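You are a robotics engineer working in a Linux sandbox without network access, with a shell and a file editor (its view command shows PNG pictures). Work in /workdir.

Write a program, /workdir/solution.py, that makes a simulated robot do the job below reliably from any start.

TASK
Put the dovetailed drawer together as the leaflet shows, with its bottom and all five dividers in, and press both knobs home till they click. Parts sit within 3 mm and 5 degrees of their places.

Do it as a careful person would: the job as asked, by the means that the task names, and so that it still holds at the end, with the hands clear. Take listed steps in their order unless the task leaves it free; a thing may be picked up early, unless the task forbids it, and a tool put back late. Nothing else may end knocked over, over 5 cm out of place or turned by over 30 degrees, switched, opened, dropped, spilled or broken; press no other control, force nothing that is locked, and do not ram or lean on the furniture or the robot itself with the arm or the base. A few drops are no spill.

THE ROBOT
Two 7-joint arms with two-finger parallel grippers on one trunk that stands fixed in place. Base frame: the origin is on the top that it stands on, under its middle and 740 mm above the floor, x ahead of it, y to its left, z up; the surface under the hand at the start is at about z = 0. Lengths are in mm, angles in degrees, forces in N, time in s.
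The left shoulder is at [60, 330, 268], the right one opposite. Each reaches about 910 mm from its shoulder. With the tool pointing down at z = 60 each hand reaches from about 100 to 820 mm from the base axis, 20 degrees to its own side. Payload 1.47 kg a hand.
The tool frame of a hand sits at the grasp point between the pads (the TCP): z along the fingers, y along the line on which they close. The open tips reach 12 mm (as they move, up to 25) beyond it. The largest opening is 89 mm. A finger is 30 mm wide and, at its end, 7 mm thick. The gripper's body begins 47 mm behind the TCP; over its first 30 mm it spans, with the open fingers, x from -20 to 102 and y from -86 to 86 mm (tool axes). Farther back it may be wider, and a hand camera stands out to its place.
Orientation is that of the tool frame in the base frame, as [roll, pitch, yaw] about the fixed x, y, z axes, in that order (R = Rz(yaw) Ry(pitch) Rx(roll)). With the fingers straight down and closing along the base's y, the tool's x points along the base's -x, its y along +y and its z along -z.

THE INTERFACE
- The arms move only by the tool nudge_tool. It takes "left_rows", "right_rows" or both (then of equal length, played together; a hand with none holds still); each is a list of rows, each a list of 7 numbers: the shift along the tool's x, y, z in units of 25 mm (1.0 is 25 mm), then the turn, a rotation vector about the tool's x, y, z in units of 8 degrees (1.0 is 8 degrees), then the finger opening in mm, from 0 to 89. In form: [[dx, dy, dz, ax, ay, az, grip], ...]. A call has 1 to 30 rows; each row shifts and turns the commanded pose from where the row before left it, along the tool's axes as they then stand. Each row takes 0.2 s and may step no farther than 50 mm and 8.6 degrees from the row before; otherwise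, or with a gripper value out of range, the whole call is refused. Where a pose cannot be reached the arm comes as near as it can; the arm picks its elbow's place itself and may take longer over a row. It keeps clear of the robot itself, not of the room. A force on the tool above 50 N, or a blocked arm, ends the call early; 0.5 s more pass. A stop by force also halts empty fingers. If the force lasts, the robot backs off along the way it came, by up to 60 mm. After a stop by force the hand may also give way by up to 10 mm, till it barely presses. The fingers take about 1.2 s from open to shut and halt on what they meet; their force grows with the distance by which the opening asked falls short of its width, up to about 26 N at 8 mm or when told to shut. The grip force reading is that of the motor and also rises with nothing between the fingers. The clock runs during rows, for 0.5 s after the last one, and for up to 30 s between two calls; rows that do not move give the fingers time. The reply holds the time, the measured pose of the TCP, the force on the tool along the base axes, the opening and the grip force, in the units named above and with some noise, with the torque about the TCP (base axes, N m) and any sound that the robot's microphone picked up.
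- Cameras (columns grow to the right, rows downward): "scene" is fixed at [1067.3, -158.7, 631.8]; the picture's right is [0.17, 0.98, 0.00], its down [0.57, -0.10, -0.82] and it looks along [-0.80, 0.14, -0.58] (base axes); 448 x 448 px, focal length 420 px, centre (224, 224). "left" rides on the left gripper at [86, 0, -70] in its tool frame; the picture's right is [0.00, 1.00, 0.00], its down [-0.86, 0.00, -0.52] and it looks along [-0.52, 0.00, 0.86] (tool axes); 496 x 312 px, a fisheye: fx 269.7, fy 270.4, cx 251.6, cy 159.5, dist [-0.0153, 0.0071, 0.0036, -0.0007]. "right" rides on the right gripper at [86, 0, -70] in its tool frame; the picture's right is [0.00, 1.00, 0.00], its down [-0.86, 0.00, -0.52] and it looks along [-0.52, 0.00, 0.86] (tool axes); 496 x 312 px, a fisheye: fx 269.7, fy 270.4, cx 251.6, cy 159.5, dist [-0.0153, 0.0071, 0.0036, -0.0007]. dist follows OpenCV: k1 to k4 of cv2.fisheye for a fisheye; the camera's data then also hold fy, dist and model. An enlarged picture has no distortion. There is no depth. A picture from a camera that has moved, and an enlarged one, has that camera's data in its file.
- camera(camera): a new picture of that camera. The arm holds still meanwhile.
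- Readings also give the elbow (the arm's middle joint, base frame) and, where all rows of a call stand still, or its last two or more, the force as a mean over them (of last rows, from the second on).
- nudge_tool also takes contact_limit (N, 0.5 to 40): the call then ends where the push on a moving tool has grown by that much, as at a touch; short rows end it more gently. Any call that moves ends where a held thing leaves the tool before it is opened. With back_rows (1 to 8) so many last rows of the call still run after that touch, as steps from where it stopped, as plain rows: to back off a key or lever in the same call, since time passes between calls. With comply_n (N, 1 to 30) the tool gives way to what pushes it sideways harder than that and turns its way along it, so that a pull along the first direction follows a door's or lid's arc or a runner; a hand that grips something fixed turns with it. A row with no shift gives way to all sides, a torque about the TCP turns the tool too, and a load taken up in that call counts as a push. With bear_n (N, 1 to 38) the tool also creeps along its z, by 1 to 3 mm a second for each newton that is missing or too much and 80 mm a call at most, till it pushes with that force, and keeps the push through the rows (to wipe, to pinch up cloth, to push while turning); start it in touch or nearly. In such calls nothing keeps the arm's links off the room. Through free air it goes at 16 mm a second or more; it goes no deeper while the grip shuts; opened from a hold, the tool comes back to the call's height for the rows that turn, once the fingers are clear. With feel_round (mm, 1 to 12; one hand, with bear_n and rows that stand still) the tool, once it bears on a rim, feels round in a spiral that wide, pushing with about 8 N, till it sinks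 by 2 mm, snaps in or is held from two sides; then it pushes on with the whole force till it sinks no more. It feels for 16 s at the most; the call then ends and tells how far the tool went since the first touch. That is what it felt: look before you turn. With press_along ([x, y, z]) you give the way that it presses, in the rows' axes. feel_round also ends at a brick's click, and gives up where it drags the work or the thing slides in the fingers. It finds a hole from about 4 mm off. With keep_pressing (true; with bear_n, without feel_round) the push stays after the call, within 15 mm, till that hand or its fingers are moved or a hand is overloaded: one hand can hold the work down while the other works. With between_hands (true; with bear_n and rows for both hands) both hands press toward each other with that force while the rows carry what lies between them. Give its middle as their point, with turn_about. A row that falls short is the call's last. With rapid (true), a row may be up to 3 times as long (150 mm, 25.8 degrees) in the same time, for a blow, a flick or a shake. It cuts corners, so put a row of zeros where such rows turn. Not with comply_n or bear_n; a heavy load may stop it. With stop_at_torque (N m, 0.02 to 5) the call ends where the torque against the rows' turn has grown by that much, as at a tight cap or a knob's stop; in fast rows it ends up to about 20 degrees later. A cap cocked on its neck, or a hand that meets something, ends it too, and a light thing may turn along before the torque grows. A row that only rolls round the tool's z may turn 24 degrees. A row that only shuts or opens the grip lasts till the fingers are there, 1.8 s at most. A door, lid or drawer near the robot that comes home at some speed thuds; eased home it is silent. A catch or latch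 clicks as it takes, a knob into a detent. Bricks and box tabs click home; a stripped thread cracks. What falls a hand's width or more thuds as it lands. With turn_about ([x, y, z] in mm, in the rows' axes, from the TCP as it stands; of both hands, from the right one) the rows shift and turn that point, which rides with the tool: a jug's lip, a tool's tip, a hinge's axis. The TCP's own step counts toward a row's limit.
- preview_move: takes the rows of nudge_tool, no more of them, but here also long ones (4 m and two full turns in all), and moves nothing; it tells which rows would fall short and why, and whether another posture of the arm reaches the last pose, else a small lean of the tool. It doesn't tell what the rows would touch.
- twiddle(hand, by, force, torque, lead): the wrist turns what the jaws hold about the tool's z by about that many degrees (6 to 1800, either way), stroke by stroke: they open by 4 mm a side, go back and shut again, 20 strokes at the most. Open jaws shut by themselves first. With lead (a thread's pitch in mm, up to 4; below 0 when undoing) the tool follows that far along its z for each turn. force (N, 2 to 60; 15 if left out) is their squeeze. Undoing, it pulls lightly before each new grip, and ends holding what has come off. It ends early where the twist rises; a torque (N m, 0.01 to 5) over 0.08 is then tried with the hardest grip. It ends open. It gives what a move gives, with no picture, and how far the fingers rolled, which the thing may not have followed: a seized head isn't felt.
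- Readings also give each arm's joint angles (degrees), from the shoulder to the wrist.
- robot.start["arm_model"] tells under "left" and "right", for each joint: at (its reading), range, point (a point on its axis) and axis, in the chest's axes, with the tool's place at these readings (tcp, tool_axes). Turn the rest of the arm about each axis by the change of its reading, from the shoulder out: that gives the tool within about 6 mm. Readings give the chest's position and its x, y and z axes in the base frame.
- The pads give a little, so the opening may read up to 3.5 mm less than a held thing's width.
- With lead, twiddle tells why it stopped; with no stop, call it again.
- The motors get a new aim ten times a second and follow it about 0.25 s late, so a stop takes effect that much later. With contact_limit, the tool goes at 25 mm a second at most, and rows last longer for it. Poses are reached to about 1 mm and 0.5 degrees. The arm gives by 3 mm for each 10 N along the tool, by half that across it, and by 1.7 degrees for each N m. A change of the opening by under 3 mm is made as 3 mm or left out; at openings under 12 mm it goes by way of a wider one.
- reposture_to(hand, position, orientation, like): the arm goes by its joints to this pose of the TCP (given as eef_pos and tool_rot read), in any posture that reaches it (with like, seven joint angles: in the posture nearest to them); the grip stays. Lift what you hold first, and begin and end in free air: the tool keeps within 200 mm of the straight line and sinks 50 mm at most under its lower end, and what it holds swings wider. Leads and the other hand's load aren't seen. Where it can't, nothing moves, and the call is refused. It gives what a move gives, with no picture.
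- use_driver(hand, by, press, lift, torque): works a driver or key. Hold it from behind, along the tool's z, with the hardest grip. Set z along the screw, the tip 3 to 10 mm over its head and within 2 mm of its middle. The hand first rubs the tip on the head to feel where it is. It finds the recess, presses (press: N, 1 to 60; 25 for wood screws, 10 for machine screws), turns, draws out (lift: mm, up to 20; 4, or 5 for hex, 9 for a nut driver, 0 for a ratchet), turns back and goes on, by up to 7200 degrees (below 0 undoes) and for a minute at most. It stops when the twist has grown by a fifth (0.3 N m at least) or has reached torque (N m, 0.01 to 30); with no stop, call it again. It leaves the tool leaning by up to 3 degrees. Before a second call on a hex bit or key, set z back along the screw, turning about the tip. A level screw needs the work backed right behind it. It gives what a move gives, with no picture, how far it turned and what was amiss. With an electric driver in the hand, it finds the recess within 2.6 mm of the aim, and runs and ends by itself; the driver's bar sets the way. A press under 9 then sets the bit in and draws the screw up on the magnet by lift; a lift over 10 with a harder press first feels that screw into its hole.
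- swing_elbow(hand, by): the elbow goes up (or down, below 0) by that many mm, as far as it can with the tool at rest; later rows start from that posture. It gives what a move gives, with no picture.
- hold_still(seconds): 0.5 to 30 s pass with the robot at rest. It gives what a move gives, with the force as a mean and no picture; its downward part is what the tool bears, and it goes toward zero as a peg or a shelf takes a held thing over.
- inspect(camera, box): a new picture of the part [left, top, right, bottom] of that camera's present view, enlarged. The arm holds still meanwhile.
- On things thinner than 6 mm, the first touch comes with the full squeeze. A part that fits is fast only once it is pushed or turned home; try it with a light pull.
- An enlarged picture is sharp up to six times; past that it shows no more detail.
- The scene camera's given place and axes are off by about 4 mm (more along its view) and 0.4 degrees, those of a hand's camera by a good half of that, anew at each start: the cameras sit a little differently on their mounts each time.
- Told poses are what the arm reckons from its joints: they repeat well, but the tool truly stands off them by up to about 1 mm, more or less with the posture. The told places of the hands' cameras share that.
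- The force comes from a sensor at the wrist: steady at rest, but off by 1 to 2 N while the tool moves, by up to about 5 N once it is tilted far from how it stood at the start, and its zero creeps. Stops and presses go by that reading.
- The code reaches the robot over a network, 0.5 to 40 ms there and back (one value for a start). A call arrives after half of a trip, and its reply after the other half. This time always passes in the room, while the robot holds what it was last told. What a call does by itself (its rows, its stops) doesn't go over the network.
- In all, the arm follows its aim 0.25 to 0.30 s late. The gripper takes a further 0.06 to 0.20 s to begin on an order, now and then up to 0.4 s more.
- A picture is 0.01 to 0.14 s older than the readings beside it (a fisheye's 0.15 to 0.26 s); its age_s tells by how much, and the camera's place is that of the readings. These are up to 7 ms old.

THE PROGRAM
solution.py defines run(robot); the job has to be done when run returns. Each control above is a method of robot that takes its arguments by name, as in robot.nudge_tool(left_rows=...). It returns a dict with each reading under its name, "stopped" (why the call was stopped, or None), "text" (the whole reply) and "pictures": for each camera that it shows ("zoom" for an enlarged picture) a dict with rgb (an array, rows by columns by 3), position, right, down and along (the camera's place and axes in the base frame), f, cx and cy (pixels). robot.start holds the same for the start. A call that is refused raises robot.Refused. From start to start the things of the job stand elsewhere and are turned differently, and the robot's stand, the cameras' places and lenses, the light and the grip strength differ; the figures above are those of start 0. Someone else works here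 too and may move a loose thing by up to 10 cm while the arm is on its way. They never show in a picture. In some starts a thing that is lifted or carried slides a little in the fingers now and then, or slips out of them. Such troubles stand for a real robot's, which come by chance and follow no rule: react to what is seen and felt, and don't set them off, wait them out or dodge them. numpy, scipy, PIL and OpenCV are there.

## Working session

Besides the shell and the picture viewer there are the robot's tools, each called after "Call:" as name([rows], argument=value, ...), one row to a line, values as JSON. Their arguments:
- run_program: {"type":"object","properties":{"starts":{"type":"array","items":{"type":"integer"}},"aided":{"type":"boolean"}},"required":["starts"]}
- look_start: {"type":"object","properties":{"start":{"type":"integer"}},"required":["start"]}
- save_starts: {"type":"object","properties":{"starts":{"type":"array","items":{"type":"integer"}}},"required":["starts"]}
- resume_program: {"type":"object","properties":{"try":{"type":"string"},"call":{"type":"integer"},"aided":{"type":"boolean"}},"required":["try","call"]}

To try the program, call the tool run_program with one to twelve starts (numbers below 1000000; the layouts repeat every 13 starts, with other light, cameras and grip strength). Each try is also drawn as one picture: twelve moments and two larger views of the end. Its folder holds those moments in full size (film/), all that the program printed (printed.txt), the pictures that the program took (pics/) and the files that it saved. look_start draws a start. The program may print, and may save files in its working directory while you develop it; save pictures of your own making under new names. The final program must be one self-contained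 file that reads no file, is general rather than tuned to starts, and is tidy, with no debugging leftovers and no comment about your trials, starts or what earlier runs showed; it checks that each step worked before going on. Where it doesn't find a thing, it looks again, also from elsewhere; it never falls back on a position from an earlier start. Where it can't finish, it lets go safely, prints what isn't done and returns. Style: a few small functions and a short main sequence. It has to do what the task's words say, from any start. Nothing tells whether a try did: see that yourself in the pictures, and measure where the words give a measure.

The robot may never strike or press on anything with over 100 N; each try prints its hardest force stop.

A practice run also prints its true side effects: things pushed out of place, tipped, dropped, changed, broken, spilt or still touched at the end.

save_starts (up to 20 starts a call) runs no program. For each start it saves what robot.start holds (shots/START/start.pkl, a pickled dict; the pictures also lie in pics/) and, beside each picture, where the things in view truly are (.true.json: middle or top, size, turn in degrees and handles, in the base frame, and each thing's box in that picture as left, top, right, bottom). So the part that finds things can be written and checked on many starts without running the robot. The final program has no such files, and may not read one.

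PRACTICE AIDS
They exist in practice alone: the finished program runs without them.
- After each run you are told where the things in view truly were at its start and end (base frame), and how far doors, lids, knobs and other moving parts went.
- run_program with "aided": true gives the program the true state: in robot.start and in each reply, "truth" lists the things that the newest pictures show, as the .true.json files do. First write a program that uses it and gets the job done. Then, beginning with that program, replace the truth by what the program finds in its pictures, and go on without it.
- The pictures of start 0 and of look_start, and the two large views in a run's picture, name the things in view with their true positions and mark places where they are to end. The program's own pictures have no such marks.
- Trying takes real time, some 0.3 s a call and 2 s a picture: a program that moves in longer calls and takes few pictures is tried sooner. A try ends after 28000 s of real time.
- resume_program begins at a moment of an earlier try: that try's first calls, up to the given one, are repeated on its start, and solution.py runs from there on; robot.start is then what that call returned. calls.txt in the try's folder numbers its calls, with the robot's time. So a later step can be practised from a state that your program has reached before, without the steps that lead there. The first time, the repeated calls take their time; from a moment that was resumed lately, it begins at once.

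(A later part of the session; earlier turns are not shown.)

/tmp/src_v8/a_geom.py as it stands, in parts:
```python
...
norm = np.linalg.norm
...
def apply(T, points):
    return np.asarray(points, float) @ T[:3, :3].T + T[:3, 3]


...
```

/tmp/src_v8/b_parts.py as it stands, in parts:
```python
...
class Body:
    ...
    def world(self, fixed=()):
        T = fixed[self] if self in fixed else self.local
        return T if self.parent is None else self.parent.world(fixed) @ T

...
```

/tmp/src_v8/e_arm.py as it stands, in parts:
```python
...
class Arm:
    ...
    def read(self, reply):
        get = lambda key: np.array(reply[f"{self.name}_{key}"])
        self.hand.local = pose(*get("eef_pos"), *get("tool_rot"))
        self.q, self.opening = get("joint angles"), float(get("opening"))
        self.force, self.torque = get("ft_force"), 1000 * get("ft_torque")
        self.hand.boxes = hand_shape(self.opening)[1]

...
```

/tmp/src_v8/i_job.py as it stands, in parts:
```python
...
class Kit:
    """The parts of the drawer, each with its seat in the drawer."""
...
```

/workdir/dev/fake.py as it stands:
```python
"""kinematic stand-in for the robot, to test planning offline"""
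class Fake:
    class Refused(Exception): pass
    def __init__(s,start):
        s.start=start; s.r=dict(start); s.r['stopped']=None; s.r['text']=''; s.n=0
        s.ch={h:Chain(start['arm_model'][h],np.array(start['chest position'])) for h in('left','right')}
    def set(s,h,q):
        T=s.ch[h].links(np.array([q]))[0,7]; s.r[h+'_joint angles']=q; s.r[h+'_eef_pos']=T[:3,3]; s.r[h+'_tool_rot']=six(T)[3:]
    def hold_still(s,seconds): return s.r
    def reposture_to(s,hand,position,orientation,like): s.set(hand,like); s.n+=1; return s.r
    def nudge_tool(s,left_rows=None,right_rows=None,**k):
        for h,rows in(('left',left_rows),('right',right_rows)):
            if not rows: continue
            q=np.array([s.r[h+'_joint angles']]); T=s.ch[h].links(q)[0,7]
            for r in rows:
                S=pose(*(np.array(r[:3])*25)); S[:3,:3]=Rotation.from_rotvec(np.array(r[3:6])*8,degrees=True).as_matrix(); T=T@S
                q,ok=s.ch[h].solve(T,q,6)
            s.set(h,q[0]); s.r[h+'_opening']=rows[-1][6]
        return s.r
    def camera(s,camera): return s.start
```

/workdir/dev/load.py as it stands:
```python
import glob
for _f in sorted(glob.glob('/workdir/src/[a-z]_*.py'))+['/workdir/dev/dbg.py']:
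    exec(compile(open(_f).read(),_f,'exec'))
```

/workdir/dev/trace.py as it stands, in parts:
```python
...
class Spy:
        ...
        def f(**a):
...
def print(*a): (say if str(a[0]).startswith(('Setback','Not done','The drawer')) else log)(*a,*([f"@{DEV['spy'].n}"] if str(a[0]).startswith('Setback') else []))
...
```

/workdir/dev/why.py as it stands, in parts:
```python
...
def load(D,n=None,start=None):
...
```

```bash
cd /workdir && awk '($1>=462 && $1<=475)||($1>=696 && $1<=711)||($1>=908 && $1<=935)' runs/038_start85/log.txt | cut -c1-420
```

```text
464 585s FIT#33 3 views; back: moved [ 0.3 -0.4 -0.1 -0.2 -0.  -0. ];
464 585s        back 0.68 err [-0.2  0.3  0.3] yaw -0.4 tilt 0
464 585s FIT#34 3 views; back: moved [ 0.3 -1.1 -0.1 -1.  -0.  -0. ];
464 585s        back 0.71 err [-0.3 -0.   0.3] yaw -0.4 tilt 0
464 585s FIT#35 3 views; back: moved [ 0.1 -0.1 -0.1 -0.1  0.  -0. ];
464 585s        back 0.71 err [-0.2 -0.1  0.2] yaw -0.4 tilt 0
465 586s    nudge l n1 limNone pos [ 301.  -316.3   83.8] rot [179.3   0.1 172.7] F [0.  0.6 0.4] M [-0.1, 0.0, 0.0] o 31.7 q [  68   55    3   57   -3   68 -116]   
466 589s    nudge l n11 lim5 pos [ 301.4 -316.3   54. ] rot [179.2   0.1 172.7] F [0.1 0.5 0.3] M [-0.09, -0.01, -0.01] o 31.7 q [  68   57    3   59   -3   65 -116]   
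467 590s    nudge l n1 limNone pos [ 301.4 -316.3   54.2] rot [179.3   0.1 172.7] F [0.1 0.4 0.3] M [-0.07, 0.0, 0.0] o 31.7 q [  68   57    3   59   -3   65 -116]   
468 591s    nudge l n1 limNone pos [ 302.1 -315.8   53.1] rot [179.2   0.1 172.7] F [0.1 0.4 0.2] M [-0.07, 0.01, 0.0] o 31.7 q [  68   57    3   59   -3   64 -116]   
469 592s    nudge l n1 limNone pos [ 300.9 -315.6   53.2] rot [179.2   0.1 172.7] F [ 0.4  0.7 -0.2] M [-0.1, 0.07, 0.01] o 31.7 q [  68   57    3   59   -3   64 -116]   
470 593s    nudge l n1 limNone pos [ 301.  -315.6   53.1] rot [179.2   0.1 172.7] F [0.5 0.6 0.2] M [-0.1, 0.06, 0.01] o 12.0 q [  68   57    3   59   -3   64 -116]   
471 595s    nudge l n5 limNone pos [ 301.1 -315.6   78.4] rot [179.2   0.  172.7] F [ 0.2  0.2 -0.3] M [-0.04, 0.02, -0.01] o 12.0 q [  68   56    4   58   -4   67 -116]   
472 596s    nudge l n4 limNone pos [ 300.7 -317.2  182.3] rot [179.3   0.1 172.6] F [0.1 0.5 0.3] M [-0.09, 0.0, 0.0] o 0.0 q [  68   54    4   44   -4   83 -116] stopped in row 4 (left hand): the held thing left the tool; the commanded pose is now the measured one  ['stopped in row 4 (left hand): the held thing left the tool; the commanded pose is now the measured one']
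472 596s Setback: the back has slipped out of the left hand. @472
472 596s >> stand_clear
472 596s ROUTE left 0 4 [  68.   54.    4.   44.   -4.   83. -116.] [-70. -33.   0. 100.   0. 110.   0.] 0.2s
473 598s    repos l n0 limNone pos [621.9 107.4 530. ] rot [-153.3    5.9 -111.6] F [0.4 0.8 0.1] M [-0.1, 0.03, -0.05] o 0.0 q [ 22  14   4  58  -8  81 -89]   
474 601s    repos l n0 limNone pos [404.1 504.9 554.9] rot [-171.2   -8.8   -5.4] F [0.6 0.6 0.2] M [-0.1, 0.09, -0.01] o 0.0 q [-20 -14  -3  78  -4 103 -30]   
475 603s    repos l n0 limNone pos [148.9 572.5 505.1] rot [-179.9   -3.1   69.8] F [0.2 0.4 0.1] M [-0.06, 0.03, 0.01] o 0.0 q [-69 -33   0 100   0 110   0]   
475 603s << stand_clear 
475 603s >> take_stock
698 1025s FIT#39 2 views; back: moved [ 1.4  0.4 -1.1 -0.  -0.   0. ];
698 1025s        back 0.57 err [4.  4.9 1.3] yaw -0.3 tilt 90
698 1025s FIT#40 2 views; back: moved [ 1.   0.1 -1.6 -0.2 -0.  -0.2];
698 1025s        back 0.62 err [3.6 4.4 1.5] yaw -0.5 tilt 90
698 1025s FIT#41 2 views; back: moved [ 0.1  0.1  0.1 -0.   0.   0.1];
698 1025s        back 0.61 err [3.7 4.5 1.4] yaw -0.4 tilt 90
699 1027s    nudge l n1 limNone pos [ 250.1 -251.1   58.3] rot [-179.4   -0.1  -25.3] F [0.1 0.8 0.5] M [-0.16, 0.0, -0.01] o 68.5 q [68 39  5 91 -4 51 49]   
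700 1030s    nudge l n11 lim5 pos [ 250.8 -250.8   29.1] rot [-179.4    0.   -25.3] F [0.1 0.9 0.3] M [-0.16, 0.0, -0.02] o 68.5 q [68 42  4 91 -5 48 50]   
701 1031s    nudge l n1 limNone pos [ 250.4 -251.2   29.6] rot [-179.4   -0.1  -25.3] F [0.3 0.5 0.5] M [-0.12, 0.02, -0.02] o 68.5 q [68 42  4 91 -5 48 50]   
702 1032s    nudge l n1 limNone pos [ 250.4 -251.2   29.5] rot [-179.4   -0.1  -25.3] F [0.2 0.5 0.5] M [-0.11, 0.02, -0.02] o 68.5 q [68 42  4 91 -5 48 50]   
703 1032s    nudge l n1 limNone pos [ 251.  -251.8   28.4] rot [-179.4   -0.1  -25.3] F [0.3 0.7 0.6] M [-0.14, 0.03, -0.01] o 68.5 q [68 42  4 91 -5 48 50]   
704 1034s    nudge l n1 limNone pos [ 251.1 -251.8   28.5] rot [-179.5   -0.1  -25.3] F [0.3 0.5 0.9] M [-0.12, 0.07, -0.01] o 49.6 q [68 42  4 91 -5 48 50]   
705 1035s    nudge l n5 limNone pos [ 251.2 -251.8   51.4] rot [-179.5   -0.2  -25.3] F [0.2 0.6 0.7] M [-0.13, 0.02, -0.02] o 29.6 q [68 39  5 91 -4 50 49] stopped in row 5 (left hand): the held thing left the tool; the commanded pose is now the measured one  ['stopped in row 5 (left hand): the held thing left the tool; the commanded pose is now the measured one']
705 1035s Setback: the back does not come up. @705
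705 1035s >> stand_clear
706 1037s    nudge l n7 limNone pos [ 250.5 -251.9  151.5] rot [-179.5   -0.1  -25.3] F [0.3 0.9 0.2] M [-0.17, 0.03, -0.03] o 0.0 q [68 32  6 86 -4 63 49]   
706 1037s Setback: the back has slipped out of the left hand. @706
706 1037s >> stand_clear
707 1039s    nudge l n7 limNone pos [ 249.7 -253.   251.8] rot [-179.5   -0.1  -25.4] F [0.2 0.8 0.4] M [-0.15, 0.03, -0.02] o 0.0 q [68 29  6 74 -4 78 49]   
707 1039s ROUTE left 0 4 [68. 29.  6. 74. -4. 78. 49.] [-70. -33.   0. 100.   0. 110.   0.] 1.7s
708 1042s    repos l n0 limNone pos [ 283.9 -187.1  238.1] rot [-167.     0.5  -27.2] F [0.6 0.8 0.4] M [-0.16, 0.06, 0.0] o 0.0 q [ 67  26   4  80 -11  84  46]   
709 1043s    repos l n0 limNone pos [473.3  65.3 302.1] rot [-162.     3.3  -15.8] F [0.6 0.5 0.4] M [-0.11, 0.07, 0.01] o 0.0 q [ 30  11  11  92 -17  89  27]   
710 1046s    repos l n0 limNone pos [471.9 344.  349.6] rot [-152.8    8.8   -1.9] F [1.  0.4 0. ] M [-0.07, 0.11, 0.04] o 0.0 q [ -7  -5  19 104 -24  94   9]   
711 1048s    repos l n0 limNone pos [149.1 572.5 503.9] rot [179.9  -2.9  70. ] F [0.2 0.7 0.6] M [-0.15, 0.03, -0.02] o 0.0 q [-69 -33   0 100   0 110   0]   
711 1048s << stand_clear 
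711 1048s >> take_stock
909 1374s FIT#45 2 views; back: moved [ 1.4  0.2 -1.4 -0.   0.   0.1];
909 1374s        back 0.61 err [ 3.7 -5.1 -0.6] yaw -0.4 tilt 90
909 1374s FIT#46 2 views; back: moved [ 0.9 -0.  -2.  -0.3  0.  -0. ];
909 1374s        back 0.65 err [ 3.3 -4.5 -0.8] yaw -0.5 tilt 90
909 1374s FIT#47 2 views; back: moved [ 0.1  0.1  0.1 -0.   0.   0.1];
909 1374s        back 0.63 err [ 3.3 -4.6 -0.7] yaw -0.5 tilt 90
910 1375s    nudge l n1 limNone pos [ 250.1 -252.8   59.6] rot [-179.5    0.   -25.2] F [0.3 0.7 0.6] M [-0.14, 0.05, -0.01] o 67.5 q [68 39  5 90 -4 51 49]   
911 1377s    nudge l n10 lim5 pos [ 249.8 -252.9   29.1] rot [-179.5    0.   -25.3] F [0.  0.7 0.4] M [-0.12, 0.0, -0.01] o 67.5 q [68 42  4 91 -4 48 50]   
912 1378s    nudge l n1 limNone pos [ 249.8 -253.    29.3] rot [-179.5    0.   -25.3] F [0.  0.8 0.4] M [-0.13, 0.0, -0.01] o 67.5 q [68 42  4 91 -4 48 50]   
913 1379s    nudge l n1 limNone pos [ 250.6 -252.2   29. ] rot [-179.5    0.   -25.3] F [-0.2  0.8  0.5] M [-0.13, -0.02, -0.02] o 67.5 q [68 42  4 91 -4 48 50]   
914 1379s    nudge l n1 limNone pos [ 249.9 -252.8   29.1] rot [-179.5    0.   -25.3] F [-0.1  0.7  0.5] M [-0.13, -0.01, -0.01] o 67.5 q [68 42  4 91 -4 48 50]   
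915 1381s    nudge l n1 limNone pos [ 250.1 -252.8   29. ] rot [-179.5    0.   -25.3] F [0.  0.6 0.8] M [-0.14, 0.01, 0.01] o 49.6 q [68 42  4 91 -4 48 50]   
916 1383s    nudge l n5 limNone pos [ 250.1 -252.6   54.9] rot [-179.6    0.1  -25.3] F [ 0.2  0.7 -0.1] M [-0.11, 0.07, -0.01] o 49.6 q [68 39  5 91 -4 51 49]   
917 1384s    nudge l n4 limNone pos [ 248.9 -253.3  158.7] rot [-179.5    0.1  -25.3] F [ 0.   0.6 -0.4] M [-0.08, 0.03, -0.01] o 49.6 q [68 32  6 85 -4 64 49]   
917 1384s << pick left back 
917 1384s >> hand_over left
917 1384s >> meeting left
917 1384s << meeting left 
917 1384s ROUTE left 0 3 [68. 32.  6. 85. -4. 64. 49.] [ 11.  31.  -0.  86.  78. 112. 150.] 0.3s
918 1388s    repos l n0 limNone pos [303.3 -97.5 289. ] rot [-162.2   31.8   52.1] F [-0.9  0.2  0. ] M [-0.05, -0.15, 0.01] o 49.6 q [48 12 -3 96 33 89 86]   
919 1390s    repos l n0 limNone pos [498.5  -9.4 365.9] rot [-89.9   0.1 145. ] F [-1.8  0.9 -0.1] M [0.03, -0.09, 0.25] o 49.6 q [ 10  31   1  87  78 111 150]   
920 1391s    nudge r n1 limNone pos [ 318.2 -329.7  504.4] rot [-180.   -3.    0.] F [-0.7  0.3  0. ] M [-0.05, -0.09, -0.02] o 30.1 q [  0 -33   0 100   0 110   0]   
921 1393s    repos r n0 limNone pos [ 372.5 -220.4  491.3] rot [-179.6   -1.5  -17.6] F [-0.9  0.   0. ] M [-0.02, -0.12, -0.01] o 30.1 q [ 17 -21   2  94   0 106  36]   
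922 1395s    repos r n0 limNone pos [378.4 -80.7 463.8] rot [179.8  -0.3 -34.9] F [-0.7  0.2  0.1] M [-0.04, -0.1, -0.01] o 30.1 q [ 34  -8   4  87   0 102  73]   
926 1396s FIT#48 3 views; back: moved [1.8 2.9 4.7 0.1 0.3 0.4];
926 1396s        back 0.67 err [ 5.8 -1.9 -3.7] yaw -0.3 tilt 0
926 1396s FIT#49 3 views; back: moved [-0.2 -0.8  0.5 -0.4  0.2  0.2];
926 1396s        back 0.79 err [-0.4  0.6  0.2] yaw -0.2 tilt 0
926 1396s FIT#50 3 views; back: moved [-0.  -0.1  0.  -0.   0.   0. ];
926 1396s        back 0.81 err [-0.4  0.6  0.3] yaw -0.2 tilt 0
927 1400s    nudge r n4 limNone pos [439.5   0.5 464.7] rot [-179.4   -0.6  -35.3] F [-0.7  0.4  0.8] M [-0.07, -0.09, -0.02] o 30.1 q [ 36  13   7  61  -2 105  78]   
931 1400s FIT#51 3 views; back: moved [ 0.1 -0.2 -0.5  0.2 -0.2  0.1];
931 1400s        back 0.67 err [-0.3  0.2  0.3] yaw 0.0 tilt 0
931 1400s FIT#52 3 views; back: moved [ 0.1 -0.3 -0.5  0.4 -0.2  0.1];
931 1400s        back 0.67 err [-0.3  0.3  0.4] yaw 0.0 tilt 0
931 1400s FIT#53 3 views; back: moved [0. 0. 0. 0. 0. 0.];
931 1400s        back 0.68 err [-0.3  0.3  0.4] yaw 0.0 tilt 0
932 1404s    nudge r n2 limNone pos [439.8   1.8 430.5] rot [-179.5   -0.5  -34.8] F [-0.8  0.2  0. ] M [-0.05, -0.12, -0.01] o 30.1 q [36  9  7 72 -2 98 77]   
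```

```bash
cd /workdir && awk '($1>=540 && $1<=575)' runs/038_start86/log.txt | cut -c1-300; for s in 82 83 84 86 87 88 89 90 92 93; do echo == $s; grep -E "REFUSED|Setback|GOFAIL|relay|hand_over" runs/038_start$s/log.txt | cut -c1-110; done
```

```text
540 703s    repos l n0 limNone pos [375.3   9.9 326.6] rot [-142.6   45.6  179.7] F [ 0.2 -0.2  0.1] M [0.0, 0.05, 0.03] o 24.0 q [ 90 -29 -23 140 108 -26 104]   
541 705s    repos l n0 limNone pos [146.2 150.8 228.6] rot [-179.8   -0.1 -128.4] F [0.3 0.2 0. ] M [-0.06, 0.07, 0.03] o 24.0 q [119 -33 -36 141 160 -68 148]   
542 706s    nudge l n5 limNone pos [ 26.2 150.8 188.3] rot [-179.9    0.1 -128.5] F [ 0.1 -0.1  0.3] M [0.0, 0.04, 0.02] o 24.0 q [124 -25 -16 147 172 -58 165]   
546 707s FIT#39 3 views; long divider: moved [ 0.5  0.2 -0.   0.3 -0.   0. ];
546 707s        long divider 0.98 err [ 0.5  0.8 -0. ] yaw -0.5 tilt 0
547 709s    nudge l n4 limNone pos [ 27.2 150.7  94.6] rot [ 179.7   -0.1 -128.4] F [ 0.4 -0.2  0.4] M [-0.01, 0.07, 0.02] o 24.0 q [124 -13 -21 155 173 -38 161]   
551 710s FIT#40 3 views; long divider: moved [ 0.   0.3  0.1  0.7  0.  -0. ];
551 710s        long divider 0.95 err [0.6 0.8 0. ] yaw -0.5 tilt 0
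552 711s    nudge l n1 limNone pos [ 27.1 150.5  89.1] rot [ 179.    -0.2 -128.5] F [0.5 0.  0.3] M [-0.04, 0.1, 0.02] o 24.0 q [124 -12 -22 155 174 -37 159]   
553 714s    nudge l n11 lim5 pos [ 27.7 150.9  59.1] rot [ 179.    -0.2 -128.5] F [0.2 0.  0.4] M [-0.03, 0.05, 0.02] o 24.0 q [126  -6 -25 156 176 -30 155]   
554 714s    nudge l n1 limNone pos [ 27.7 151.   59.2] rot [ 179.    -0.2 -128.5] F [0.4 0.  0.5] M [-0.03, 0.07, 0.02] o 24.0 q [126  -6 -25 156 176 -30 155]   
555 715s    nudge l n1 limNone pos [ 26.6 150.5  59.1] rot [ 179.    -0.2 -128.5] F [0.3 0.2 0.4] M [-0.06, 0.05, 0.02] o 24.0 q [126  -6 -25 156 176 -30 156]   
556 717s    nudge l n1 limNone pos [ 26.7 150.4  59. ] rot [ 179.    -0.2 -128.5] F [ 0.6 -0.3  0.3] M [-0.07, 0.05, 0.03] o 4.8 q [126  -6 -25 156 176 -30 156]   
557 718s    nudge l n5 limNone pos [ 27.2 150.   84.3] rot [ 179.    -0.2 -128.5] F [ 0.2 -0.1 -0.1] M [-0.03, 0.05, 0.02] o 4.8 q [130 -12 -27 155 172 -36 161]   
558 720s    nudge l n4 limNone pos [ 28.4 149.  189.8] rot [ 179.    -0.2 -128.5] F [ 0.2  0.  -0.2] M [-0.03, 0.05, 0.02] o 4.8 q [129 -26 -22 147 170 -58 166]   
558 720s << pick left long divider 
559 722s    nudge l n5 limNone pos [148.5 149.1 228.9] rot [ 179.    -0.2 -128.5] F [ 0.2  0.2 -0.1] M [-0.07, 0.05, 0.02] o 4.8 q [123 -33 -40 140 159 -69 148]   
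560 724s    repos l n0 limNone pos [367.  -11.5 324. ] rot [-142.8   44.7  179.1] F [0.5 0.2 0. ] M [-0.02, 0.08, -0.04] o 4.8 q [ 97 -26 -27 139 105 -28 108]   
560 724s REFUSED reposture_to it found no way there; nothing moved [ 68.1 -19.1 -12.2 137.7  53.2  14.1  67.4] [ 97.2 -26.5 -27.1 138.9 105.3 -27.8 108.3] left [-20.  -33.   -0.1 100.   -0.1 109.9  -0.2]
560 724s ROUTE left 1 3 [ 97. -26. -27. 139. 105. -28. 108.] [ 41. -12.   2. 137.   0.  55.  27.] 0.3s
560 724s REFUSED reposture_to it found no way there; nothing moved [ 85.3 -25.6 -21.2 135.4  84.6  -5.6  87.6] [ 97.2 -26.5 -27.1 138.9 105.3 -27.8 108.3] left [-20.  -33.   -0.1 100.   -0.1 109.9  -0.2]
560 724s ROUTE left 2 3 [ 97. -26. -27. 139. 105. -28. 108.] [ 41. -12.   2. 137.   0.  55.  27.] 0.3s
560 724s REFUSED reposture_to it found no way there; nothing moved [ 80.1 -18.  -20.7 129.6  75.8  -0.6  83. ] [ 97.2 -26.5 -27.1 138.9 105.3 -27.8 108.3] left [-20.  -33.   -0.1 100.   -0.1 109.9  -0.2]
560 724s REFUSED reposture_to it found no way there; nothing moved [ 80.  -19.7 -23.5 137.7  49.9  13.9  70. ] [ 97.2 -26.5 -27.1 138.9 105.3 -27.8 108.3] left [-20.  -33.   -0.1 100.   -0.1 109.9  -0.2]
560 724s ROUTE left 1 3 [ 97. -26. -27. 139. 105. -28. 108.] [ 63. -13. -20. 136.  -5.  56.  32.] 0.3s
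560 724s REFUSED reposture_to it found no way there; nothing moved [ 90.6 -25.9 -25.8 135.4  83.2  -5.5  88.9] [ 97.2 -26.5 -27.1 138.9 105.3 -27.8 108.3] left [-20.  -33.   -0.1 100.   -0.1 109.9  -0.2]
560 724s ROUTE left 2 3 [ 97. -26. -27. 139. 105. -28. 108.] [ 63. -13. -20. 136.  -5.  56.  32.] 0.3s
560 724s REFUSED reposture_to it found no way there; nothing moved [ 87.2 -19.9 -25.3 137.1  82.4 -11.7  96.8] [ 97.2 -26.5 -27.1 138.9 105.3 -27.8 108.3] left [-20.  -33.   -0.1 100.   -0.1 109.9  -0.2]
560 724s REFUSED reposture_to it found no way there; nothing moved [ 55.2 -20.1   0.3 137.7  56.4  14.   64.7] [ 97.2 -26.5 -27.1 138.9 105.3 -27.8 108.3] left [-20.  -33.   -0.1 100.   -0.1 109.9  -0.2]
560 724s ROUTE left 1 3 [ 97. -26. -27. 139. 105. -28. 108.] [ 13. -14.  28. 136.   8.  56.  21.] 0.3s
560 724s REFUSED reposture_to it found no way there; nothing moved [ 81.3 -24.  -16.5 135.6  89.  -12.6  86.3] [ 97.2 -26.5 -27.1 138.9 105.3 -27.8 108.3] left [-20.  -33.   -0.1 100.   -0.1 109.9  -0.2]
560 724s ROUTE left 2 3 [ 97. -26. -27. 139. 105. -28. 108.] [ 13. -14.  28. 136.   8.  56.  21.] 0.4s
560 724s REFUSED reposture_to it found no way there; nothing moved [ 72.  -18.  -12.5 129.6  75.5  -0.6  83.2] [ 97.2 -26.5 -27.1 138.9 105.3 -27.8 108.3] left [-20.  -33.   -0.1 100.   -0.1 109.9  -0.2]
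560 724s GOFAIL aside 0.2752702545023151 [0. 0. 0.] [ 88.  -16.9 -43.6 136.2 -14.   56.9  38.6] [ 351.6   66.9   59.9 -180.    -0.2  -14.8]
560 724s GOFAIL None 0.2752702545023151 [0. 0. 0.] [ 88.  -16.9 -43.6 136.2 -14.   56.9  38.6] [ 351.6   66.9   59.9 -180.    -0.2  -14.8]
560 724s Setback: the left arm finds no clear way. @560
560 724s >> stand_clear
560 724s REFUSED reposture_to it found no way there; nothing moved [ 41.5 -28.7 -18.1 125.9  70.2  18.1  72.2] [ 97.2 -26.5 -27.1 138.9 105.3 -27.8 108.3] left [-20.  -33.   -0.1 100.   -0.1 109.9  -0.2]
560 724s ROUTE left 1 4 [ 97. -26. -27. 139. 105. -28. 108.] [-70. -33.   0. 100.   0. 110.   0.] 0.4s
560 724s REFUSED reposture_to it found no way there; nothing moved [ 73.4 -27.8 -22.5 132.7  87.8  -4.6  90.4] [ 97.2 -26.5 -27.1 138.9 105.3 -27.8 108.3] left [-20.  -33.   -0.1 100.   -0.1 109.9  -0.2]
560 724s ROUTE left 2 4 [ 97. -26. -27. 139. 105. -28. 108.] [-70. -33.   0. 100.   0. 110.   0.] 0.4s
561 729s    repos l n0 limNone pos [460.8  17.8 414.6] rot [-145.4   64.6  169.8] F [ 0.6  0.  -0.5] M [-0.05, 0.01, -0.02] o 4.8 q [ 76 -28 -24 135  90 -11  98]   
562 730s    repos l n0 limNone pos [520.2  82.9 494.6] rot [148.2  75.  101.2] F [-0.4  0.3  0.5] M [0.06, 0.11, 0.02] o 4.8 q [ 56 -28 -21 130  79   6  82]   
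563 731s    repos l n0 limNone pos [545.  166.9 548.4] rot [111.   55.   63.5] F [ 0.4  0.  -0.3] M [-0.03, 0.03, -0.01] o 4.8 q [ 36 -29 -17 125  67  23  68]   
564 732s    repos l n0 limNone pos [551.9 261.3 544.2] rot [113.7  33.8  65.7] F [0.5 0.1 0.1] M [0.0, 0.09, -0.03] o 4.8 q [ 14 -28 -13 122  57  38  56]   
565 734s    repos l n0 limNone pos [531.7 364.4 520.7] rot [122.4  16.1  69.7] F [ 0.4 -0.1  0. ] M [0.0, 0.07, 0.02] o 4.8 q [ -7 -28  -9 119  46  52  45]   
566 735s    repos l n0 limNone pos [476.9 469.5 486. ] rot [135.1   3.5  72.2] F [ 0.5 -0.1  0.2] M [0.0, 0.11, 0.02] o 4.8 q [-27 -27  -6 116  36  66  33]   
567 736s    repos l n0 limNone pos [333.8 557.5 486.7] rot [157.4  -8.1  67.7] F [ 1.  -0.1 -0.1] M [-0.03, 0.15, 0.02] o 4.8 q [-47 -30  -4 108  17  88  17]   
568 737s    repos l n0 limNone pos [148.2 572.1 505.2] rot [-180.    -2.7   69.9] F [ 0.5 -0.2  0.1] M [-0.01, 0.1, 0.04] o 4.8 q [-69 -33   0 100   0 110   0]   
568 737s << stand_clear 
568 737s >> drop_in long divider
569 740s    repos l n0 limNone pos [338.3 504.5 408.5] rot [-178.6   -1.3  -18.3] F [0.3 0.3 0.1] M [-0.08, 0.07, 0.02] o 4.8 q [-30 -28  -2 114  -1  92 -50]   
570 741s    repos l n0 limNone pos [421.6 290.3 299.3] rot [-179.3   -0.2 -106.5] F [ 0.1  0.1 -0.1] M [-0.06, 0.04, 0.02] o 4.8 q [ 10 -23  -3 128  -1  74 -99]   
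571 743s    repos l n0 limNone pos [316.8  76.2 189.5] rot [180.    0.  165.3] F [0.2 0.  0. ] M [-0.03, 0.05, 0.02] o 4.8 q [  50  -18   -5  142   -2   56 -149]   
573 744s FIT#41 1 views; drawer: moved [ 0.1  0.1 -0.7 -0.  -0.  -0.1]; left side: moved [ 0.   0.   0.   0.  -0.   0.1]; right side: moved [ 0. -0.  0.  0. -0.  0.]; long divider: moved [ 0.5  0.9 -0.1  0.   0.1  0. ];
573 744s        front 1.00 err [0.8 0.1 0.2] yaw 0.1 tilt 90
573 744s        left side 0.93 err [ 0.7 -1.1  0.2] yaw -0.2 tilt 0
573 744s        right side 0.99 err [-0.7 -0.6  0.2] yaw -0.0 tilt 0
573 744s        back 0.93 err [-0.4 -0.4  0.2] yaw 0.1 tilt 0
573 744s        bottom 0.96 err [-0.5  0.2 -0.2] yaw 0.1 tilt 180
573 744s        long divider 0.95 err [1.2 1.  0.6] yaw 0.4 tilt 0
574 748s    nudge l n13 lim7 pos [317.6  74.2 124.8] rot [180.    0.  165.4] F [0.1 0.  0.1] M [-0.03, 0.04, 0.02] o 4.8 q [  49  -11   -5  148   -1   44 -149]   
575 749s    nudge r n1 limNone pos [ 302.6 -419.   505.5] rot [179.9  -3.1 -19.9] F [ 0.1  0.  -0.2] M [0.0, 0.0, 0.0] o 0.0 q [-20 -33   0 100   0 110   0]   
== 82
122 213s >> relay knob
154 277s << relay knob 
288 424s GOFAIL aside 5749.209643293207 [5748.8    0.     0. ] [117.9 -12.2 -40.7 132.5  -9.4  57.1 173.3] [16
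288 424s GOFAIL None 5749.209643293207 [5748.8    0.     0. ] [117.9 -12.2 -40.7 132.5  -9.4  57.1 173.3] [163
288 424s Setback: the right side has slipped out of the left hand. @288
1281 1615s >> relay knob
1308 1666s << relay knob 
== 83
203 349s Setback: the front has slipped out of the left hand. @203
1276 1633s >> relay knob
1308 1697s << relay knob 
1396 1826s GOFAIL aside 0.8806664431628811 [0.8 0.  0. ] [ 16.4  -8.9  -0.5 139.7  20.2  50.7  77.6] [ 416.2 -
1396 1826s GOFAIL None 0.8806664431628811 [0.8 0.  0. ] [ 16.4  -8.9  -0.5 139.7  20.2  50.7  77.6] [ 416.2 -1
1396 1826s Setback: the knob has slipped out of the right hand. @1396
== 84
1121 1387s >> relay knob
1158 1457s << relay knob 
== 86
98 183s REFUSED reposture_to it found no way there; nothing moved [-56.5 -88.8   1.  163.1  -2.7  98.6  27.3] 
100 185s REFUSED reposture_to it found no way there; nothing moved [-56.5 -88.8   1.  163.1  -2.7  98.6  27.3]
101 187s REFUSED reposture_to it found no way there; nothing moved [-56.5 -88.8   1.  163.1  -2.7  98.6  27.3]
560 724s REFUSED reposture_to it found no way there; nothing moved [ 68.1 -19.1 -12.2 137.7  53.2  14.1  67.4]
560 724s REFUSED reposture_to it found no way there; nothing moved [ 85.3 -25.6 -21.2 135.4  84.6  -5.6  87.6]
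560 724s REFUSED reposture_to it found no way there; nothing moved [ 80.1 -18.  -20.7 129.6  75.8  -0.6  83. ]
560 724s REFUSED reposture_to it found no way there; nothing moved [ 80.  -19.7 -23.5 137.7  49.9  13.9  70. ]
560 724s REFUSED reposture_to it found no way there; nothing moved [ 90.6 -25.9 -25.8 135.4  83.2  -5.5  88.9]
560 724s REFUSED reposture_to it found no way there; nothing moved [ 87.2 -19.9 -25.3 137.1  82.4 -11.7  96.8]
560 724s REFUSED reposture_to it found no way there; nothing moved [ 55.2 -20.1   0.3 137.7  56.4  14.   64.7]
560 724s REFUSED reposture_to it found no way there; nothing moved [ 81.3 -24.  -16.5 135.6  89.  -12.6  86.3]
560 724s REFUSED reposture_to it found no way there; nothing moved [ 72.  -18.  -12.5 129.6  75.5  -0.6  83.2]
560 724s GOFAIL aside 0.2752702545023151 [0. 0. 0.] [ 88.  -16.9 -43.6 136.2 -14.   56.9  38.6] [ 351.6   66.9
560 724s GOFAIL None 0.2752702545023151 [0. 0. 0.] [ 88.  -16.9 -43.6 136.2 -14.   56.9  38.6] [ 351.6   66.9 
560 724s Setback: the left arm finds no clear way. @560
560 724s REFUSED reposture_to it found no way there; nothing moved [ 41.5 -28.7 -18.1 125.9  70.2  18.1  72.2]
560 724s REFUSED reposture_to it found no way there; nothing moved [ 73.4 -27.8 -22.5 132.7  87.8  -4.6  90.4]
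679 863s REFUSED reposture_to it found no way there; nothing moved [-70. -33.   0. 100.   0. 110.   0.] [-73.2
679 863s REFUSED reposture_to it found no way there; nothing moved [-59.3 -23.7   1.8  74.9   7.2  87.4   3.2]
679 863s REFUSED reposture_to it found no way there; nothing moved [-73.1 -19.8   5.5  76.1  10.1  87.3   2.8]
1103 1325s >> relay knob
1142 1392s << relay knob 
1215 1496s >> relay knob
1236 1533s REFUSED reposture_to it found no way there; nothing moved [ 83.6  10.  -63.7 104.1  12.  101.4  32.
1252 1553s << relay knob 
== 87
1082 1291s >> relay knob
1112 1351s << relay knob 
== 88
1121 1383s >> relay knob
1150 1436s << relay knob 
== 89
1109 1329s >> relay knob
1132 1379s REFUSED reposture_to it found no way there; nothing moved [-20. -33.   0. 100.   0. 110.   0.] [-44
1133 1380s REFUSED reposture_to it found no way there; nothing moved [-32.6 -33.8   0.6  82.6  -1.8  78.5   0.
1133 1380s REFUSED reposture_to it found no way there; nothing moved [-32.  -30.4   4.5  89.    2.2  86.5   0.
1147 1404s << relay knob 
== 90
1044 1226s >> relay knob
1075 1283s << relay knob 
1145 1384s >> relay knob
1173 1435s << relay knob 
== 92
127 227s >> relay knob
155 280s << relay knob 
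272 398s Setback: the right side has slipped out of the right hand. @272
1313 1672s >> relay knob
1345 1732s << relay knob 
== 93
1115 1347s >> relay knob
1143 1402s << relay knob 
```

```bash
cd /workdir && grep -H "slipped\|does not come up" runs/0[23]*/printed.txt | cut -c1-130; ls -d runs/0[23]* | wc -l; awk '($1>=682 && $1<=698)' runs/038_start85/log.txt | cut -c1-220; cat dev/rf.py | head -30
```

```text
runs/027_start42/printed.txt:Setback: the short divider has slipped out of the left hand. @1994
runs/029_start48/printed.txt:Setback: the right side has slipped out of the left hand. @289
runs/033_start64/printed.txt:Setback: the right side has slipped out of the left hand. @254
runs/035_start81/printed.txt:Setback: the knob has slipped out of the left hand. @1438
runs/038_start82/printed.txt:Setback: the right side has slipped out of the left hand. @288
runs/038_start83/printed.txt:Setback: the front has slipped out of the left hand. @203
runs/038_start83/printed.txt:Setback: the knob has slipped out of the right hand. @1396
runs/038_start85/printed.txt:Setback: the back has slipped out of the left hand. @472
runs/038_start85/printed.txt:Setback: the back does not come up. @705
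runs/038_start85/printed.txt:Setback: the back has slipped out of the left hand. @706
runs/038_start92/printed.txt:Setback: the right side has slipped out of the right hand. @272
74
682 999s LOCATE knob [  37.9 -209.2] 0.93 ['k 0.93 112', 'k 0.93 111', 'k 0.92 110', 'k 0.92 110']
682 999s << take_stock 
682 999s >> drop_in back
682 999s >> pick left back
683 1004s    nudge l n1 limNone pos [148.4 572.2 505. ] rot [-179.7   -2.9   69.9] F [0.3 0.6 0.4] M [-0.13, 0.04, -0.02] o 68.5 q [-69 -33   0 100   0 110   0]   
683 1004s ROUTE right 0 4 [154. -26.   1. 156. -15.  86. 161.] [  0. -33.   0. 100.   0. 110.   0.] 2.2s
684 1008s    repos r n0 limNone pos [  67.5 -208.6  406.5] rot [-179.8  -38.3   -1. ] F [-0.6  0.3 -0.4] M [-0.07, -0.09, -0.06] o 0.0 q [153 -52  -3 130 -27 134 139]   
685 1010s    repos r n0 limNone pos [  82.1 -187.8  423.2] rot [161.6 -20.8   1. ] F [-0.3  0.   0. ] M [-0.03, -0.03, -0.02] o 0.0 q [104 -43   2 120 -15 125 102]   
686 1011s    repos r n0 limNone pos [ 150.8 -148.3  442.4] rot [163.4  -1.   -4.4] F [ 0.   0.4 -0.1] M [-0.06, -0.02, -0.01] o 0.0 q [ 71 -34   0 110  -6 120  73]   
687 1013s    repos r n0 limNone pos [ 256.5 -206.9  470.8] rot [173.8   3.4  -2.7] F [-0.4  0.1 -0.4] M [-0.02, -0.04, 0.0] o 0.0 q [ 33 -33   2 105  -2 115  36]   
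688 1014s    repos r n0 limNone pos [ 318.1 -330.7  505. ] rot [180.  -3.   0.] F [-0.5  0.1 -0.2] M [-0.02, -0.06, -0.01] o 0.0 q [  0 -33   0 100   0 110   0]   
688 1014s ROUTE left 0 3 [-69. -33.  -0. 100.  -0. 110.   0.] [68. 31.  5. 88. -3. 62. 49.] 0.2s
689 1016s    repos l n0 limNone pos [331.8 483.6 538.9] rot [-174.8  -11.7   32.6] F [0.4 0.6 0.7] M [-0.15, 0.05, -0.02] o 68.5 q [-33 -28   5  93  -4 103   4]   
690 1018s    repos l n0 limNone pos [417.6 258.8 573.6] rot [-171.6  -20.7   -6.3] F [0.5 0.9 0.4] M [-0.17, 0.08, -0.04] o 68.5 q [  3 -23  10  87  -7  96   7]   
691 1021s    repos l n0 limNone pos [ 248.3 -248.5  154.3] rot [179.9  -0.2 -25.3] F [0.4 0.6 0.7] M [-0.12, 0.05, -0.01] o 68.5 q [68 30  5 88 -3 62 48]   
694 1022s FIT#36 2 views; back: moved [ 0.1 -0.9  0.5 -0.  -0.  -0.1];
694 1022s        back 0.53 err [-0.2  0.5  1.4] yaw -0.4 tilt 90
694 1022s FIT#37 2 views; back: moved [ 2.5 -1.3  5.3  0.5  0.  -0.1];
694 1022s        back 0.65 err [2.2 5.3 1.8] yaw -0.4 tilt 90
694 1022s FIT#38 2 views; back: moved [0.4 0.2 0.7 0.  0.  0.1];
694 1022s        back 0.65 err [2.6 6.  1.6] yaw -0.3 tilt 90
695 1024s    nudge l n3 limNone pos [ 248.8 -251.8   67.1] rot [-179.5   -0.1  -25.3] F [0.3 0.8 0.7] M [-0.15, 0.02, -0.03] o 68.5 q [68 38  5 91 -4 52 49]   
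698 1025s FIT#39 2 views; back: moved [ 1.4  0.4 -1.1 -0.  -0.   0. ];
698 1025s        back 0.57 err [4.  4.9 1.3] yaw -0.3 tilt 90
698 1025s FIT#40 2 views; back: moved [ 1.   0.1 -1.6 -0.2 -0.  -0.2];
698 1025s        back 0.62 err [3.6 4.4 1.5] yaw -0.5 tilt 90
698 1025s FIT#41 2 views; back: moved [ 0.1  0.1  0.1 -0.   0.   0.1];
698 1025s        back 0.61 err [3.7 4.5 1.4] yaw -0.4 tilt 90
"""replay of logged fits: Replay(run).at(i) -> views,bodies,free,search"""
import os; os.environ['OPENBLAS_NUM_THREADS']='1'
exec(open('/workdir/dev/load.py').read()); exec(open('/workdir/dev/fake.py').read())
class Replay:
    def __init__(s,d):
        s.d=glob.glob(f'/workdir/runs/{d}')[0]; s.cell=Cell(Fake(pickle.load(open(s.d+'/start.pkl','rb')))); s.kit=Kit(); s.cell.parts=s.kit.parts
        s.B=s.kit.parts+[s.kit.drawer]+[x for a in s.cell.arms for x in(a.hand,a.camera,a.witness)]; s.F=pickle.load(open(s.d+'/fits.pkl','rb'))
        calls=[l.split() for l in open(s.d+'/calls.txt')]; shots=[int(c[0]) for c in calls if c[3] in('camera','inspect')]
        fs=sorted((f for f in glob.glob(s.d+'/pics/*.png') if '/000_' not in f),key=lambda f:int(os.path.basename(f).split('_')[0]))
        if 'runs/018' in s.d:
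            ref=[int(l.split()[0]) for l in open(s.d+'/log.txt') if 'REFUSED' in l]
            for r in ref: shots=[n+(n>=r) for n in shots]
        shots=shots[-len(fs):]; s.files={f"{n:03d}_{os.path.basename(f)[:-4].split('_')[1]}":f for n,f in zip(shots,fs)}
    def set(s,snap):
        for b,(T,p,pv,bx) in zip(s.B,snap): b.local,b.parent,b.pivot,b.boxes=T,None if p is None else s.B[p],pv,bx
    def pic(s,p): return dict(p,rgb=np.array(Image.open(s.files[p['file']]).convert('RGB')))
    def at(s,i,when='after'):
        f=s.F[i]; s.set(f[when])
        return [View(s.pic(p),s.B[c],{s.B[h]:T for h,T in H.items()}) for p,c,H in f['views']],s.cell.bodies,{s.B[k]:u for k,u in f['free'].items()},f['search']
if __name__=='__main__':
    os.path.exists('pics/m.png') and os.remove('pics/m.png')
    R=Replay(sys.argv[1]); ims=[]
    for i in map(int,sys.argv[2:]):
        V,B,free,_=R.at(i); sh=[b for b in B if len(b.points) and any(b.rides(f) for f in free)]
        ims+=[overlay(v,B,sh,1) for v in V]
    tile(ims,min(3,len(ims)))
```

```bash
cd /workdir && python3 dev/rf.py 038_start85 36 39 41
```

```text
(no output)
```

View /workdir/pics/m.png

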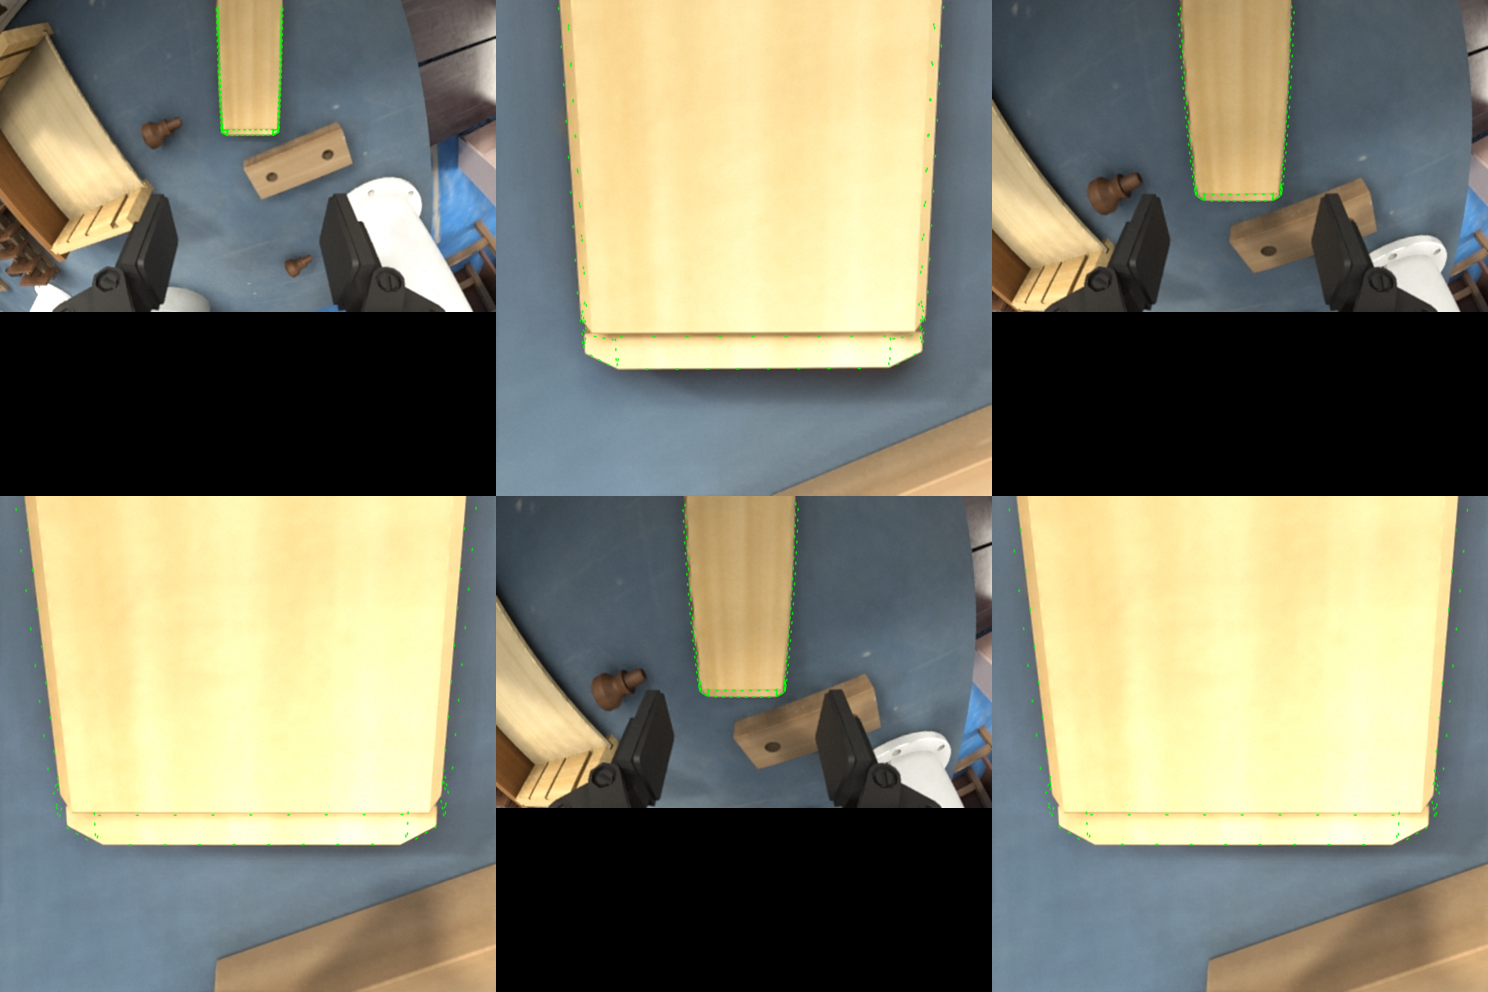

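```bash
cd /workdir && cat runs/0[23][0-9]*/printed.txt | grep -E "Setback|Not done" | sed 's/@.*//; s/left\|right/X/g' | cut -c1-90 | sort | uniq -c | sort -rn; grep -l "not where it was" runs/0[23]*/printed.txt; cat dev/ed.py
```

```text
     26 Setback: no arm can bring the bottom to its place. 
     15 Setback: the fingers meet something on their way to the knob. 
     15 Setback: the bottom does not go in. 
     13 Setback: the X arm is refused its way. 
      9 Setback: the drawer is not to be seen. 
      7 Setback: the short divider does not go in. 
      7 Setback: the knob is not to be seen. 
      7 Setback: the knob does not go in. 
      5 Setback: the X arm finds no clear way. 
      4 Setback: the knob is not where it was. 
      4 Setback: the X side has slipped out of the X hand. 
      4 Setback: the X arm was stopped: stopped (X hand): the force on the tool passed its limit a
      4 Setback: the X arm finds no way back. 
      4 Not done: bottom, back, long divider, long divider, short divider, short divider, short di
      3 Setback: the long divider is not to be seen between the fingers. 
      3 Setback: the fingers meet something on their way to the X side. 
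      3 Setback: the bottom is not in its seat. 
      2 Setback: the knob has slipped out of the X hand. 
      2 Setback: the bottom is not where it was. 
      2 Setback: the back has slipped out of the X hand. 
      2 Setback: no arm can bring the short divider to its place. 
      2 Setback: no arm can bring the knob to its place. 
      2 Setback: a knob is not in its hole. 
      1 Setback: the short divider has slipped out of the X hand. 
      1 Setback: the long divider does not go in. 
      1 Setback: the knob is not in its seat. 
      1 Setback: the hands cannot meet with the bottom. 
      1 Setback: the front has slipped out of the X hand. 
      1 Setback: the fingers meet something on their way to the bottom. 
      1 Setback: the fingers have missed the short divider. 
      1 Setback: the drawer is not where it was. 
      1 Setback: the bottom is not to be seen between the fingers. 
      1 Setback: the bottom does not go home. 
      1 Setback: the bottom did not meet the table. 
      1 Setback: the back does not come up. 
      1 Setback: the X side is not where it was. 
      1 Setback: the X arm was stopped: stopped (X hand): the held thing X the tool; the commanded
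      1 Setback: the X arm was stopped: stopped (X hand): the arm was blocked (arm near the robot'
      1 Not done: short divider, short divider, short divider, knob, knob.
      1 Not done: knob, knob.
      1 Not done: front, X side, X side, bottom, back, long divider, long divider, short divider, 
runs/023_start29/printed.txt
runs/027_start41/printed.txt
runs/027_start43/printed.txt
runs/027_start44/printed.txt
runs/029_start45/printed.txt
runs/029_start46/printed.txt
runs/029_start47/printed.txt
runs/035_start74/printed.txt
runs/037_start73/printed.txt
"""editing helpers that warn instead of stopping"""
def sub(f,a,b):
    s=open(f).read()
    if a not in s: print('MISSING',f,a[:70]); return
    open(f,'w').write(s.replace(a,b,1))
def cut(f,a,b,new):
    s=open(f).read()
    if a not in s or (b and b not in s[s.index(a):]): print('MISSING',f,a[:70]); return
    i=s.index(a); j=s.index(b,i) if b else len(s); open(f,'w').write(s[:i]+new+s[j:])
```

```bash
cd /workdir && python3 - <<'EOF'
exec(open('/workdir/dev/why.py').read())
TRUE={'front':'oak drawer front','left side':'left drawer side','right side':'right drawer side','back':'drawer back','bottom':'plywood drawer bottom','knob':'walnut knob','rack':'divider rack'}
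for D in sorted(glob.glob('/workdir/runs/0[23][0-9]_start*')):
    fs=glob.glob(D+'/state_*.pkl')
    if not fs or int(D.split('/')[-1][:3])<27: continue
    n=min(int(f.split('_')[-1][:-4]) for f in fs)
    st=pickle.load(open(D+'/start.pkl','rb'))
    if 'truth' not in st or n>260: continue
    S=pickle.load(open(f'{D}/state_{n}.pkl','rb')); k=Kit(); B=k.parts+[k.drawer]+[None]*6
    for b,(T,p,pv,bx) in zip(k.parts,S['bodies']): b.local,b.parent=T,None if p is None else B[p]
    out=[]
    for t in st['truth']:
        ps=[b for b in k.parts if TRUE.get(b.name,b.name)==t['name']]
        if ps:
            d=min(norm((apply(b.world(),(11,0,0) if b.name=='knob' else b.middle)-t['centre'])[:2]) for b in ps)
            if d>6: out.append(f"{t['name']} {d:.0f}")
    print(D[-11:],n,out)
EOF
```

```text
027_start39 148 []
027_start40 155 []
027_start41 142 []
027_start42 152 []
027_start43 161 []
027_start44 173 []
029_start45 145 []
029_start46 190 []
029_start47 109 ['walnut knob 160']
029_start48 153 []
029_start49 142 []
029_start50 154 []
029_start51 140 []
029_start52 128 []
029_start53 158 []
029_start54 150 []
029_start55 142 []
029_start56 171 []
033_start57 168 []
033_start58 134 []
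033_start59 146 []
033_start60 124 []
033_start61 127 []
033_start62 147 []
033_start63 135 []
033_start64 132 []
033_start65 117 []
033_start66 143 []
033_start67 131 []
033_start68 112 []
034_start69 123 []
035_start70 142 []
035_start71 159 []
035_start72 141 []
035_start73 140 []
035_start74 127 []
035_start75 144 []
035_start76 123 []
035_start77 123 []
035_start78 118 []
035_start79 144 []
035_start80 136 []
035_start81 160 []
038_start82 122 []
038_start83 185 []
038_start84 136 []
038_start85 125 []
038_start86 138 []
038_start87 126 []
038_start88 140 []
038_start89 133 []
038_start90 133 []
038_start91 121 []
038_start92 127 []
038_start93 136 []
```

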